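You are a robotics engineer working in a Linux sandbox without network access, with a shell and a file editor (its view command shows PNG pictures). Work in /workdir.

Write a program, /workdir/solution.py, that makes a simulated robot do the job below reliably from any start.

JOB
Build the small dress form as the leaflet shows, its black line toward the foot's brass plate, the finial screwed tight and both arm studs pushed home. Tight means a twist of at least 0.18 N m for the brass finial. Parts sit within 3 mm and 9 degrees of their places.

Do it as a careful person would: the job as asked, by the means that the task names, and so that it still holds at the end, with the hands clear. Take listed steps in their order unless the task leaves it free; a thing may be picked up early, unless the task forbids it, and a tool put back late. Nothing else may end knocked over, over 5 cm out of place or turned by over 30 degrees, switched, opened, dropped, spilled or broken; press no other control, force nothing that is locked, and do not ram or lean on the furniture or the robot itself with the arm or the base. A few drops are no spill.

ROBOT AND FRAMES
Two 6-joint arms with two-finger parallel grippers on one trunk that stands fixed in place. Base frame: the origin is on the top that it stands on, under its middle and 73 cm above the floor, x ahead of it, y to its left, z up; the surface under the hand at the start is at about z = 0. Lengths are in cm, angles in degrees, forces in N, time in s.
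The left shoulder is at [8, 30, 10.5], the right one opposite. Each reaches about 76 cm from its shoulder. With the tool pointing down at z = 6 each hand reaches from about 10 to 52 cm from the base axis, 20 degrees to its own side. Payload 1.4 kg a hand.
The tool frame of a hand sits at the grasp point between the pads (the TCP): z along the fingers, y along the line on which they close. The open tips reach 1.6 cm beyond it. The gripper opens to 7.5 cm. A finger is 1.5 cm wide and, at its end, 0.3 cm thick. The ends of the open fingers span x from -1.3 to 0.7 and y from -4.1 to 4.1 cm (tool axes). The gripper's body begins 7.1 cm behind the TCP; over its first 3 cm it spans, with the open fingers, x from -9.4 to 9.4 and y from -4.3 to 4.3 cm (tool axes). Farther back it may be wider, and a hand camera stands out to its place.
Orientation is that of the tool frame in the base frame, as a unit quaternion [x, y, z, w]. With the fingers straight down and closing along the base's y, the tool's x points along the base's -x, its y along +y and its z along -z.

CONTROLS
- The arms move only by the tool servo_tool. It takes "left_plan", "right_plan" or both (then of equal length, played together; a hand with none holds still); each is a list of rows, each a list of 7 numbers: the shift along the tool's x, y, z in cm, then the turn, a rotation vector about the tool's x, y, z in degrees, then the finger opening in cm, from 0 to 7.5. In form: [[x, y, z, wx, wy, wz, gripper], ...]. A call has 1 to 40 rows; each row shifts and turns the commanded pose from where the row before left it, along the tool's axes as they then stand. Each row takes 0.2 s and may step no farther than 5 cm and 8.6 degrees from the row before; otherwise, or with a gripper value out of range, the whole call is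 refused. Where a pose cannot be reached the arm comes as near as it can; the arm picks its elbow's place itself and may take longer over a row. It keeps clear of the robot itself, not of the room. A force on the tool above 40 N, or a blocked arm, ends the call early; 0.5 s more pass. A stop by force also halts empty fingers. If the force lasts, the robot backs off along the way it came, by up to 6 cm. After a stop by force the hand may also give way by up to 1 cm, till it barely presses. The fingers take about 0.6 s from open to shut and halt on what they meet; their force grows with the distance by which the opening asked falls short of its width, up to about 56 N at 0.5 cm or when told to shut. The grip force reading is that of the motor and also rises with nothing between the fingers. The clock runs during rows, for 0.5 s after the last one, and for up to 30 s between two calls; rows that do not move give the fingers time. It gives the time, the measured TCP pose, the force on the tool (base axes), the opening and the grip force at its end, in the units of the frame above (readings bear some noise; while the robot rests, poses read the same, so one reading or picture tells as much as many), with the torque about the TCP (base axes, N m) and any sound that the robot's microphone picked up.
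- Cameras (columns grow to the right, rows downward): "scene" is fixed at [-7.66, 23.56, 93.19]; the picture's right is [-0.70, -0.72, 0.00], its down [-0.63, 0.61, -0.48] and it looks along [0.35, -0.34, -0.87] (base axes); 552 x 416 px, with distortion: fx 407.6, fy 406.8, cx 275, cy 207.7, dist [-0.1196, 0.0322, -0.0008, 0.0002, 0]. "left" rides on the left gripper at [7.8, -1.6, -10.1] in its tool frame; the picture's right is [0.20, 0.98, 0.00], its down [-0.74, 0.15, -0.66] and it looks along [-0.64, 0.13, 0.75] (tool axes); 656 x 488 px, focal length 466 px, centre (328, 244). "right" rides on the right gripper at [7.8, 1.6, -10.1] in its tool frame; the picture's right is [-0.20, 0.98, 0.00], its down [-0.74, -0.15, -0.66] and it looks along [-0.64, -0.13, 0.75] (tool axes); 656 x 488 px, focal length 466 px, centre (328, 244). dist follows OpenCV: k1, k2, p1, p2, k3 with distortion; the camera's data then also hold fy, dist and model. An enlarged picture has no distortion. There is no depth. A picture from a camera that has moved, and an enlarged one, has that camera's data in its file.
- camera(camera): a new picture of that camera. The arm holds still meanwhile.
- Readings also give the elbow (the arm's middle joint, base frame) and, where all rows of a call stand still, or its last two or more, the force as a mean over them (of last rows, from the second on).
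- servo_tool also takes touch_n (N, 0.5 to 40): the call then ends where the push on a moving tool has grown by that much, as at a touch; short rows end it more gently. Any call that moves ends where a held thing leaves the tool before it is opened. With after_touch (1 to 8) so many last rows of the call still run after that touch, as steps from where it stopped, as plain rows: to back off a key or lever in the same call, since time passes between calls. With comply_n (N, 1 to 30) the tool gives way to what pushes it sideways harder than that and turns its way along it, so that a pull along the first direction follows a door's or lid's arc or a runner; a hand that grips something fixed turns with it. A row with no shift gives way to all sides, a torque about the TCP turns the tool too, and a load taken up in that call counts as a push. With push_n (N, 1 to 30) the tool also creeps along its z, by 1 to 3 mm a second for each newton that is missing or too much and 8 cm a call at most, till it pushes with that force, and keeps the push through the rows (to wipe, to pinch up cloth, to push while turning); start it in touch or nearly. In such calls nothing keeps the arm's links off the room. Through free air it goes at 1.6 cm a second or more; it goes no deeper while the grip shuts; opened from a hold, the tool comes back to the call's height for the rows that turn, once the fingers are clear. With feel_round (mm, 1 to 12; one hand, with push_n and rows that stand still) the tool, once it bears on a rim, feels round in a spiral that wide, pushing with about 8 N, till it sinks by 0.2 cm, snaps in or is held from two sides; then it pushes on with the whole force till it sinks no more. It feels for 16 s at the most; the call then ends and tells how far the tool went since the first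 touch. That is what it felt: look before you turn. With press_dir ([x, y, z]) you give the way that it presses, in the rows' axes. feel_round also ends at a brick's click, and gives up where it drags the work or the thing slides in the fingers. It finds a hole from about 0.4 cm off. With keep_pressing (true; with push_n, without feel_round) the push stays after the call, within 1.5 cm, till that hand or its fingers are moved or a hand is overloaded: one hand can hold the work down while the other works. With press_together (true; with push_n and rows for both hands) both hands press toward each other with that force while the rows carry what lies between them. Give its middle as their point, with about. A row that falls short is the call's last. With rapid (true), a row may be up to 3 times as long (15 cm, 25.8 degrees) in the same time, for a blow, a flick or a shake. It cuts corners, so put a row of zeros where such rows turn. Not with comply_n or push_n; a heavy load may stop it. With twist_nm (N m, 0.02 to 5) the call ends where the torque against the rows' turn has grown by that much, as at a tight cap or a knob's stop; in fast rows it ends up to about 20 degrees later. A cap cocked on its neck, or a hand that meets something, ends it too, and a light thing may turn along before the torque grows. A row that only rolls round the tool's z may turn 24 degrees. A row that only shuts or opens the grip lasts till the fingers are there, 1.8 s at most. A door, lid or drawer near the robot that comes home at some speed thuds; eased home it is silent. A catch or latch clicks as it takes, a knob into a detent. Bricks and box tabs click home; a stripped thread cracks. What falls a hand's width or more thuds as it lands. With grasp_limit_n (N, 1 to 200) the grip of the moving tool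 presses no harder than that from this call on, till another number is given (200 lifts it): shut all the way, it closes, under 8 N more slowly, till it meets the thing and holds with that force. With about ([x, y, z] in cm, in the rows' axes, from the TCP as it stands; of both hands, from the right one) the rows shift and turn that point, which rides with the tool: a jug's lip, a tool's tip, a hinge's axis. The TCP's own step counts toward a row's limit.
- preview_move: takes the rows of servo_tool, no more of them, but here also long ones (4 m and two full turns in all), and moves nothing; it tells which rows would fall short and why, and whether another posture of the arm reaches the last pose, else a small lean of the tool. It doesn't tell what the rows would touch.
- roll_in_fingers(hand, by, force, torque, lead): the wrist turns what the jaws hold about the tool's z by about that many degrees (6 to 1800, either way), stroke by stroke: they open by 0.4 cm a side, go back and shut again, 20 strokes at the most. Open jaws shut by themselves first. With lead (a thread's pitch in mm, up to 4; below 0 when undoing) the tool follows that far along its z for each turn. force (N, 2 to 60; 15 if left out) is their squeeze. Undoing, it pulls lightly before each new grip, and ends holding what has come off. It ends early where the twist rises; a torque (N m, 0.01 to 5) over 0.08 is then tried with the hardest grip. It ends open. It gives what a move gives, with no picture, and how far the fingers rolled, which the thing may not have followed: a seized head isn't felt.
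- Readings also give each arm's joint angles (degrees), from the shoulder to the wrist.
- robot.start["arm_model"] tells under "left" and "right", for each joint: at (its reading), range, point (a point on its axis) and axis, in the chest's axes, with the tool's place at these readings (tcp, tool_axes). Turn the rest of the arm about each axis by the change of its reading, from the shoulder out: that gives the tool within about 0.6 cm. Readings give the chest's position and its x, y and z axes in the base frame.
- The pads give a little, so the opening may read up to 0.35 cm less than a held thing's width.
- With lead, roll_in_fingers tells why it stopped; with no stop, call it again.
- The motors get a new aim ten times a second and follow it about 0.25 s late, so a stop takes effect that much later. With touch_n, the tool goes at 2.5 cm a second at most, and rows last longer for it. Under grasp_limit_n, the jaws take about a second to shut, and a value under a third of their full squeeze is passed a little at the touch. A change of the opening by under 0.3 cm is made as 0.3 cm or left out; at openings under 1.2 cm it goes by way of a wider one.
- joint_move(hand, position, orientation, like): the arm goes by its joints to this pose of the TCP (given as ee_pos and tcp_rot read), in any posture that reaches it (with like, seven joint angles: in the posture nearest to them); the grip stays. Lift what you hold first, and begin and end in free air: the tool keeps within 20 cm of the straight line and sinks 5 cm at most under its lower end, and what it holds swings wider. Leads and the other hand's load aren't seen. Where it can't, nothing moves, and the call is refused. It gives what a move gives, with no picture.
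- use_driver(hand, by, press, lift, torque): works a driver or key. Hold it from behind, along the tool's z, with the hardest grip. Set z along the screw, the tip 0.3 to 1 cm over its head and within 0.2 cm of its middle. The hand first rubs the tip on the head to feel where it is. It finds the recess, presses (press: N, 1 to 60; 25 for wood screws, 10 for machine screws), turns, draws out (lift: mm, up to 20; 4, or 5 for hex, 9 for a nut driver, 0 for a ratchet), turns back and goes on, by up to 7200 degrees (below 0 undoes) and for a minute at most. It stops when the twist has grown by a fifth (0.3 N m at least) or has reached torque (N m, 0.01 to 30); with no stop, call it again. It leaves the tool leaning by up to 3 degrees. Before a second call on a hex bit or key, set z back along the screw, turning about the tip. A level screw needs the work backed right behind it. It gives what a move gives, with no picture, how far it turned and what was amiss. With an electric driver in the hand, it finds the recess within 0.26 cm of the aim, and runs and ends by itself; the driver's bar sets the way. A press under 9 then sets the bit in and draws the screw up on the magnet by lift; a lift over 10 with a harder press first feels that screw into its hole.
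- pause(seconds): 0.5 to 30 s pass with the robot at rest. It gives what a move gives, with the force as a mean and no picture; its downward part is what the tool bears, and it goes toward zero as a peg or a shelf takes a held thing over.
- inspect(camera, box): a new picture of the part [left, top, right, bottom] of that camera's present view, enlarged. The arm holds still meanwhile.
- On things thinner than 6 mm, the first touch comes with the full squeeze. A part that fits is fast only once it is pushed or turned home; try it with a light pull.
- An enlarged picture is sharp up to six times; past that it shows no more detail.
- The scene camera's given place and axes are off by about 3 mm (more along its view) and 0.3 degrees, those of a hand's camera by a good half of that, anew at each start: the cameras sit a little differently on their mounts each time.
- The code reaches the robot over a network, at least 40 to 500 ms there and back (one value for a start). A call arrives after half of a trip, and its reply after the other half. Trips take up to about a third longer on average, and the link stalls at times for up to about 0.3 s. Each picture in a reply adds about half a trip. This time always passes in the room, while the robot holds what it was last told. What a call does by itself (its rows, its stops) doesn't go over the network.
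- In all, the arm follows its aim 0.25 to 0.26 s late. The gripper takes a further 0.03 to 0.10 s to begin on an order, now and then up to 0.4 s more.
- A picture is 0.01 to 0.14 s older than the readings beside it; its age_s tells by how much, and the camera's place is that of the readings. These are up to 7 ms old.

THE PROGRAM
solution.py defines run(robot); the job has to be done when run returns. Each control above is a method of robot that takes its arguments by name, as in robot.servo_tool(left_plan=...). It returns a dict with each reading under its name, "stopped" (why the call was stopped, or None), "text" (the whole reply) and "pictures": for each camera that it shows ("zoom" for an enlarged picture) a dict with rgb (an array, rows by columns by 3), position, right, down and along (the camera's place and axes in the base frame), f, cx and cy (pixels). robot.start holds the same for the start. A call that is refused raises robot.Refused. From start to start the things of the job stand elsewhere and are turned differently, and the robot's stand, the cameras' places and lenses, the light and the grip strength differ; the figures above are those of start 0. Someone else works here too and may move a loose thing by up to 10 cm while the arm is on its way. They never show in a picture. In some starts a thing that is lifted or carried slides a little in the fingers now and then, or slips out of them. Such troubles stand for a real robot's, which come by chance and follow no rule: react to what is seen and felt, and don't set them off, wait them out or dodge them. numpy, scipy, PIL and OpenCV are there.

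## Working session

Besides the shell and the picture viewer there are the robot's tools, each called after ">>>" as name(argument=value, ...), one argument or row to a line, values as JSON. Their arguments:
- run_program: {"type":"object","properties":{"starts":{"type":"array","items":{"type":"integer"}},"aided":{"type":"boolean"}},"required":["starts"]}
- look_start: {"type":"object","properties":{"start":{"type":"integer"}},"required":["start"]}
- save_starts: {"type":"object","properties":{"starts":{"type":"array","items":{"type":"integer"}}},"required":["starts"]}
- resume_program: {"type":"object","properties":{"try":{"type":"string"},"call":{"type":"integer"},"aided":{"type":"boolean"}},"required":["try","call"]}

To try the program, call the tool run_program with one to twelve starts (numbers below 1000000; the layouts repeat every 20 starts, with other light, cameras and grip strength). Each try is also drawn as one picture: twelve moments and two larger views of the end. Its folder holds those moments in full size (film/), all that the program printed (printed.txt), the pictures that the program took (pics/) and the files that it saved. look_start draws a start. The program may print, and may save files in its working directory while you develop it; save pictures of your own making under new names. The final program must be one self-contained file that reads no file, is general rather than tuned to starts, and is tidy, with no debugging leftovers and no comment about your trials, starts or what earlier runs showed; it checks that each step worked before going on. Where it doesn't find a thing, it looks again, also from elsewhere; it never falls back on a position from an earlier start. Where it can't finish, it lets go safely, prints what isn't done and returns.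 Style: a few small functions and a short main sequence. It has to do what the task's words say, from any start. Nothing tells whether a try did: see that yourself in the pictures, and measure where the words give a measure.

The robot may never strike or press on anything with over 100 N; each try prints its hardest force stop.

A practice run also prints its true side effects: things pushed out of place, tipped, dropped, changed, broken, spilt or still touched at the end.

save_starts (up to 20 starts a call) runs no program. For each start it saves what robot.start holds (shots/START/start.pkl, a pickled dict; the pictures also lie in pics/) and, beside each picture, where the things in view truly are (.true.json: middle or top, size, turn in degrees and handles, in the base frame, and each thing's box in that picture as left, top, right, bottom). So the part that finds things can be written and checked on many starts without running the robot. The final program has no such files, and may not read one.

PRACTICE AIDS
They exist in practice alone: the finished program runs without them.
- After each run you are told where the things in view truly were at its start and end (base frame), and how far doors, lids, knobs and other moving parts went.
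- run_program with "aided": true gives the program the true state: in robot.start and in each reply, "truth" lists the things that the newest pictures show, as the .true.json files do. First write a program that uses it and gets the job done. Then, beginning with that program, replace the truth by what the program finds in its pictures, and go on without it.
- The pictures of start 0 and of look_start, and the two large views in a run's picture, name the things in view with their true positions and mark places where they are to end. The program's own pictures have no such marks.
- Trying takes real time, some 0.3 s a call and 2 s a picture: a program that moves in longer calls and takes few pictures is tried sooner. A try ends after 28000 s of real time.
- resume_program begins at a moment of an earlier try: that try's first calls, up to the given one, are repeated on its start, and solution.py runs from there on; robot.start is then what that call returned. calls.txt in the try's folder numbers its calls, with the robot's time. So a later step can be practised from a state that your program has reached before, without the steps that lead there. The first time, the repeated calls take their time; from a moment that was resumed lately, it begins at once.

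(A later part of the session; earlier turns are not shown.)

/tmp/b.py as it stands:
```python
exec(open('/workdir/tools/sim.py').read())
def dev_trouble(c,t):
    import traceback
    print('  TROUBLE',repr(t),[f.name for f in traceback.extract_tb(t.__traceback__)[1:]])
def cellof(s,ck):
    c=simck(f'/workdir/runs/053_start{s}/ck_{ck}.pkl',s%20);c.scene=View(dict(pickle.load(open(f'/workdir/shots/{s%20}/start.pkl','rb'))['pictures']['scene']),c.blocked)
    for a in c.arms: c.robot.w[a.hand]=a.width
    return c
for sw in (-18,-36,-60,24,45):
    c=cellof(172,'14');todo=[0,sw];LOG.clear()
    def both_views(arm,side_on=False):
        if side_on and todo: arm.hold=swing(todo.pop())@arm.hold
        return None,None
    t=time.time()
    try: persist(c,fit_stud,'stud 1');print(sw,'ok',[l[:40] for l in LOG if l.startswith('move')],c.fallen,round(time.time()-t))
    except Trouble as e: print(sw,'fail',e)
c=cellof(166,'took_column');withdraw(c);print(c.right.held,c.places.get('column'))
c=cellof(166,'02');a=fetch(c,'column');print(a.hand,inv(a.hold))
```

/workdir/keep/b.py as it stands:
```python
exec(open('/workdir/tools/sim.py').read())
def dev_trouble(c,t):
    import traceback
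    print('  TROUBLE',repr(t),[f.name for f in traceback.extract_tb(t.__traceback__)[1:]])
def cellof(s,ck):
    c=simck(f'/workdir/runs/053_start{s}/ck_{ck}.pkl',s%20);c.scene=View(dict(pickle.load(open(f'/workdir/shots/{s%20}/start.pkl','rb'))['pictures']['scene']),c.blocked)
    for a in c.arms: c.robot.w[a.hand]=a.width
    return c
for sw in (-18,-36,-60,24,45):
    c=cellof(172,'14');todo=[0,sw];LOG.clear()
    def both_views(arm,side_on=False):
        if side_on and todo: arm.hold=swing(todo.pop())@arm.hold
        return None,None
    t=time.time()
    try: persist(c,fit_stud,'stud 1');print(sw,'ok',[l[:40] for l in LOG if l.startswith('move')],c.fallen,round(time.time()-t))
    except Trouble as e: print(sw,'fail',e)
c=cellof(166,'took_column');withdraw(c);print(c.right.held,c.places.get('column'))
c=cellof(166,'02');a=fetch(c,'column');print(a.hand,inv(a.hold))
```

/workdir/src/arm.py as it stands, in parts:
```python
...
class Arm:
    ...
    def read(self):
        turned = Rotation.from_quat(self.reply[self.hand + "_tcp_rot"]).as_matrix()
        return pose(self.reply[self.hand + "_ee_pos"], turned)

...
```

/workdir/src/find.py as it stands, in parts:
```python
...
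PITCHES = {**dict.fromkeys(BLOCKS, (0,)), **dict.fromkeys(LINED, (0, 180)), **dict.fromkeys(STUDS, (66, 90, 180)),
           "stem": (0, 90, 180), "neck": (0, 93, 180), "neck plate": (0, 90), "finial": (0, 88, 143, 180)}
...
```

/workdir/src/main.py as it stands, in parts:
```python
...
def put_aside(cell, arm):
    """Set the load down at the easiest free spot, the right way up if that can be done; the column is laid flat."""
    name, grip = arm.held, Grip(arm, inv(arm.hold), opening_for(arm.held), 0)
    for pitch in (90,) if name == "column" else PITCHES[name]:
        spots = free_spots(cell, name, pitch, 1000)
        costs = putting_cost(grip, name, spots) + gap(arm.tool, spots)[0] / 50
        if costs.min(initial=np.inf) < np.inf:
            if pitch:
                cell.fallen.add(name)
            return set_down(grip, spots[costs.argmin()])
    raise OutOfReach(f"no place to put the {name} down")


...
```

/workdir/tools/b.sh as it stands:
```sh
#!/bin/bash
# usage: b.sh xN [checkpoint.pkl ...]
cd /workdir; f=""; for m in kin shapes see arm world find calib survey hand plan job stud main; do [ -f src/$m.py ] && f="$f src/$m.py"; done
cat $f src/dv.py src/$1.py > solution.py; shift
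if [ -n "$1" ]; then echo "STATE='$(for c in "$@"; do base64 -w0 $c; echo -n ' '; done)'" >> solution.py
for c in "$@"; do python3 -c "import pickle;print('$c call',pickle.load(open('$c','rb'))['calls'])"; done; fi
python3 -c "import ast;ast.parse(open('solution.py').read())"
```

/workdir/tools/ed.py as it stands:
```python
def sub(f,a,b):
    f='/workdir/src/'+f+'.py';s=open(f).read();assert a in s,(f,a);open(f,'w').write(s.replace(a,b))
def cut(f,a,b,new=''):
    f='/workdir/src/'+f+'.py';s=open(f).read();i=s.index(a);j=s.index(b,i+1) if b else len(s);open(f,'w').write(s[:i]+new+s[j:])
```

```bash
cd /workdir && python3 - <<'EOF'
exec(open('tools/ed.py').read())
sub('main','for pitch in (90,) if name == "column" else PITCHES[name]:','for pitch in (90,) if name == "column" else (*PITCHES[name], 35, 125):')
EOF
tools/b.sh x0; sed -i 's/for sw in (-18,-36,-60,24,45)/for sw in (45,66,-69)/' /tmp/b.py; timeout 400 python3 -u /tmp/b.py | head -20; sleep 100; cat /tmp/allA.txt
```

```text
  TROUBLE Trouble('stud 1 is held the wrong way for its hole') ['fit_stud', 'start_stud']
45 ok [] set() 4
  TROUBLE Trouble('stud 1 is held the wrong way for its hole') ['fit_stud', 'start_stud']
  TROUBLE OutOfReach('no place to put the stud 1 down') ['recover', 'put_aside']
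  TROUBLE OutOfReach('no place to put the stud 1 down') ['recover', 'put_aside']
  TROUBLE OutOfReach('no place to put the stud 1 down') ['recover', 'put_aside']
  TROUBLE OutOfReach('no place to put the stud 1 down') ['recover', 'put_aside']
  TROUBLE OutOfReach('no place to put the stud 1 down') ['recover', 'put_aside']
  TROUBLE OutOfReach('no place to put the stud 1 down') ['recover', 'put_aside']
  TROUBLE OutOfReach('no place to put the stud 1 down') ['recover', 'put_aside']
66 fail no place to put the stud 1 down
  TROUBLE Trouble('stud 1 is held the wrong way for its hole') ['fit_stud', 'start_stud']
  TROUBLE OutOfReach('no way to take the stud 1') ['fit_stud', 'start_stud', 'fetch', 'bring', 'next_move']
  TROUBLE OutOfReach('no way to take the stud 1') ['fit_stud', 'start_stud', 'fetch', 'bring', 'next_move']
  TROUBLE OutOfReach('no way to take the stud 1') ['fit_stud', 'start_stud', 'fetch', 'bring', 'next_move']
  TROUBLE OutOfReach('no way to take the stud 1') ['fit_stud', 'start_stud', 'fetch', 'bring', 'next_move']
  TROUBLE OutOfReach('no way to take the stud 1') ['fit_stud', 'start_stud', 'fetch', 'bring', 'next_move']
  TROUBLE OutOfReach('no way to take the stud 1') ['fit_stud', 'start_stud', 'fetch', 'bring', 'next_move']
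  TROUBLE OutOfReach('no way to take the stud 1') ['fit_stud', 'start_stud', 'fetch', 'bring', 'next_move']
-69 fail no way to take the stud 1
10 ['site 12.20 [34. 14.] 120.00'] moves hem rib foot column hip waist rib shoulder shoulder stud t 1661 cpu [5] 42
6 ['site 6.15 [20.  2.] -84.00'] moves foot hem hip waist bust shoulder neck t 1640 cpu [2] 110
Traceback (most recent call last):
  File "/tmp/b.py", line 17, in <module>
    c=cellof(166,'took_column');withdraw(c);print(c.right.held,c.places.get('column'))
                                            ~~~~~^^^^^^^^^^^^^^^^^^^^^^^^^^^^^^^^^^^^^
BrokenPipeError: [Errno 32] Broken pipe
```

```bash
cd /workdir && ls && wc -l src/*.py && ls runs | tail -15
```

```text
keep
pics
runs
shots
solution.py
src
start0
tools
v
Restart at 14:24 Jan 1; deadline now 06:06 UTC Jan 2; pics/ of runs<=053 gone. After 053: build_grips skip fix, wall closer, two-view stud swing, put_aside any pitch
   373 src/arm.py
    95 src/calib.py
    97 src/dv.py
   111 src/e0.py
   158 src/find.py
   360 src/hand.py
   195 src/job.py
   129 src/kin.py
   270 src/main.py
   234 src/plan.py
   173 src/see.py
   159 src/shapes.py
   332 src/stud.py
   160 src/survey.py
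    73 src/world.py
     0 src/x0.py
    20 src/x1.py
    24 src/x10.py
    12 src/x11.py
    13 src/x12.py
     6 src/x13.py
    12 src/x14.py
    12 src/x15.py
    12 src/x16.py
    14 src/x17.py
    14 src/x18.py
     5 src/x19.py
     9 src/x2.py
    15 src/x20.py
    23 src/x21.py
    26 src/x22.py
    33 src/x23.py
    37 src/x3.py
    19 src/x4.py
    14 src/x5.py
    27 src/x6.py
    31 src/x7.py
    33 src/x8.py
    16 src/x9.py
  3346 total
052_start57
052_start59
052_start88
053_start160
053_start162
053_start163
053_start166
053_start167
053_start168
053_start169
053_start170
053_start172
053_start173
053_start174
053_start179
```

```bash
cd /workdir && tools/b.sh x0 && python3 -c "import ast;ast.parse(open('solution.py').read());print('ok')" && wc -l solution.py && cat src/dv.py && df -h /workdir | tail -1
```

```text
ok
2808 solution.py
import pickle,time
from PIL import Image
np.set_printoptions(precision=2,suppress=True,linewidth=200)
NAMES={'black foot':'foot','turned stem':'stem','brass finial':'finial','dress form leaflet':'leaflet','parts holder':'holder'}
def tname(t): return NAMES.get(t['name'],t['name'].replace(' section',''))
def tpose(t):
    n=tname(t);return pose(t['centre'],rot(2,t['yaw']))@pose([0,.2 if n=='bust' else 0,-t['size'][2]/2])
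def truths(r): return {tname(t):tpose(t) for t in r.get('truth',[]) if 'stud' not in t['name']}
def tr(r,n): return [(t['centre'],t['yaw'],t['tilt']) for t in r.get('truth',[]) if tname(t)==n]
def extra(r): return [l for l in r['text'].split('\n') if not l.startswith(('left_','right_','chest','t:','left joints','right joints','stops so far'))]
def dev_reply(a):
    e=extra(a.reply)
    if e: dev_log('   !',a.hand,a.reply.get('t'),str(e)[:150],quiet='short' in str(e))
def proj(c,P):
    d=np.asarray(P,float)-c['position'];z=d@c['along'];x=d@c['right']/z;y=d@c['down']/z
    if 'dist' in c:
        k=c['dist'];r2=x*x+y*y;g=1+k[0]*r2+k[1]*r2*r2;x,y=x*g,y*g
    return np.stack([c['cx']+c['f']*x,c['cy']+c.get('fy',c['f'])*y],-1),z
def snap(robot,name,cam,box=None,**extra):
    r=robot.camera(camera=cam) if box is None else robot.inspect(camera=cam,box=[int(b) for b in box])
    p=r['pictures'][cam if box is None else 'zoom']
    Image.fromarray(p['rgb']).save(name+'.png')
    pickle.dump(dict(cam={k:v for k,v in p.items() if k!='rgb'},r={k:v for k,v in r.items() if k!='pictures'},**extra),open(name+'.pkl','wb'))
    return r
def mount0(h):
    s=1 if h=='right' else -1
    M=np.array([[-.2*s,.98,0],[-.74,-.15*s,-.66],[-.64,-.13*s,.755]]).T
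    return pose([7.8,1.6*s,-10.1],Rotation.from_matrix(M).as_matrix())
def draw(view,items,im=None,skip=None):
    im=view.rgb.copy() if im is None else im
    for mesh,P,col,*sk in items:
        pts=visible_outline(view,mesh,P,sk)[0]
        for u in view.project(pts): cv2.circle(im,tuple((u*16).round().astype(int)),14,col,-1,cv2.LINE_AA,4)
    return im
def label(im,s): cv2.putText(im,s,(4,22),0,0.7,(0,0,0),4);cv2.putText(im,s,(4,22),0,0.7,(255,255,0),2);return im
def dev_view(a,v): pass
def save_view(name,v,**extra):
    Image.fromarray(v.rgb).save(name+'.png',compress_level=1);pickle.dump(dict({k:x for k,x in v.__dict__.items() if k not in('rgb','blocked')},**extra),open(name+'.pkl','wb'))
def load_view(name):
    v=View.__new__(View);v.__dict__.update(pickle.load(open(name+'.pkl','rb')));v.rgb=np.array(Image.open(name+'.png').convert('RGB'));v.blocked=None;return v
OPT=[]
def dev_options(o): OPT.append(sorted(o,key=lambda x:-x[1].score))
def fmt(a): return f'{a:.2f}' if isinstance(a,(float,np.floating)) else str(a)
def dev_log(*a,quiet=False):
    s=' '.join(map(fmt,a));open('log.txt','a').write(s+'\n')
    if not quiet and str(a[0]) not in('sight',' cost','mount'): print(s)
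PV=["every row is in reach"]
def dev_preview(a,r):
    k=''.join(c for c in r['text'] if not c.isdigit())
    if k not in PV: PV.append(k);print('PREVIEW',{k:v for k,v in r.items() if k not in('truth',)})
NF=[0]
def dev_fit(view,name,f,mesh=None,skip=None):
    NF[0]+=1;im=view.rgb.copy();pts=visible_outline(view,mesh or MESHES[name],f.pose,skip or (name,))[0]
    for u in view.project(pts): cv2.circle(im,tuple((u*16).round().astype(int)),12,(255,0,255),-1,cv2.LINE_AA,4)
    Image.fromarray(label(im[::-1,::-1].copy(),f'{NF[0]} {name} {f.score:.2f}')).save(f'f{NF[0]:03}.jpg',quality=88)
TRUE={};RAW={};CALLS=[0];STATE=None
class Spy:
    def __init__(s,robot): s.r=robot;s.start=robot.start;s.Refused=robot.Refused;s.note(robot.start)
    def note(s,r):
        TRUE.update(truths(r));RAW.update({tname(t):t for t in r.get('truth',[])})
    def __getattr__(s,k):
        def g(**kw):
            CALLS[0]+=1;r=getattr(s.r,k)(**kw);s.note(r);return r
        return g
KEEP=('errors','mount','given_mount','held','hold','load','weight','bias','force','command','posture','opening','barred','doubt')
def checkpoint(c,tag):
    st=dict(calls=CALLS[0],cell={k:v for k,v in c.__dict__.items() if k not in('robot','left','right','arms','scene')},arms=[{k:getattr(a,k) for k in KEEP} for a in c.arms],reply={k:v for k,v in c.left.reply.items() if k!='pictures'})
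    pickle.dump(st,open(f'ck_{tag.replace(" ","_")}.pkl','wb'));dev_log('CK',tag,CALLS[0],c.left.reply['t'],quiet=True)
def start(robot):
    r=Spy(robot)
    if STATE is None: return Cell(r)
    import base64;S=[pickle.loads(base64.b64decode(x)) for x in STATE.split()];S=[x for x in S if np.abs(np.r_[x['reply']['left_ee_pos'],x['reply']['right_ee_pos']]-np.r_[robot.start['left_ee_pos'],robot.start['right_ee_pos']]).max()<.5]
    if not S:
        assert robot.start['t']<1;return Cell(r)
    st=S[0];CALLS[0]=st['calls'];r.start=st['reply'];c=Cell(r)
    c.places.update(st['cell'].pop('places'));c.__dict__.update(st['cell'])
    for a,d in zip(c.arms,st['arms']): a.doubt=0;a.__dict__.update(d)
    return c
def truly(c,*names,cams=('scene','right','left')):
    o={}
    for cam in cams:
        for t in c.robot.camera(camera=cam).get('truth',[]):
            if tname(t) in names: o.setdefault(tname(t),(t['centre'],t['yaw'],t['tilt']))
        if len(o)==len(names): break
    return o
def true_studs(c):
    if not RAW: return
    T=[t for cam in ('right','left') for t in c.robot.camera(camera=cam).get('truth',[])];S=[t for t in T if tname(t)=='shoulder']
    if S: return sorted({(*((np.array(t['centre'])-S[0]['centre'])@rot(2,S[0]['yaw'])).round(2).tolist(),t['tilt']) for t in T if 'stud' in t['name'] and t['centre'][2]>10}),S[0]['centre'],S[0]['tilt']
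NT=[0]
def dev_trouble(c,t):
    import traceback
    NT[0]+=1;dev_log('TROUBLE',NT[0],CALLS[0],c.left.reply['t'],t,'<',' '.join(f.name for f in traceback.extract_tb(t.__traceback__)[1:]))
    for cam in('scene','left','right'): snap(c.robot,f't{NT[0]}{cam}',cam)
    if NT[0]>=MAXT: raise SystemExit
MAXT=14
def dev_end(c): pass
/dev/vda        252G  3.2G   79G   4% /
```

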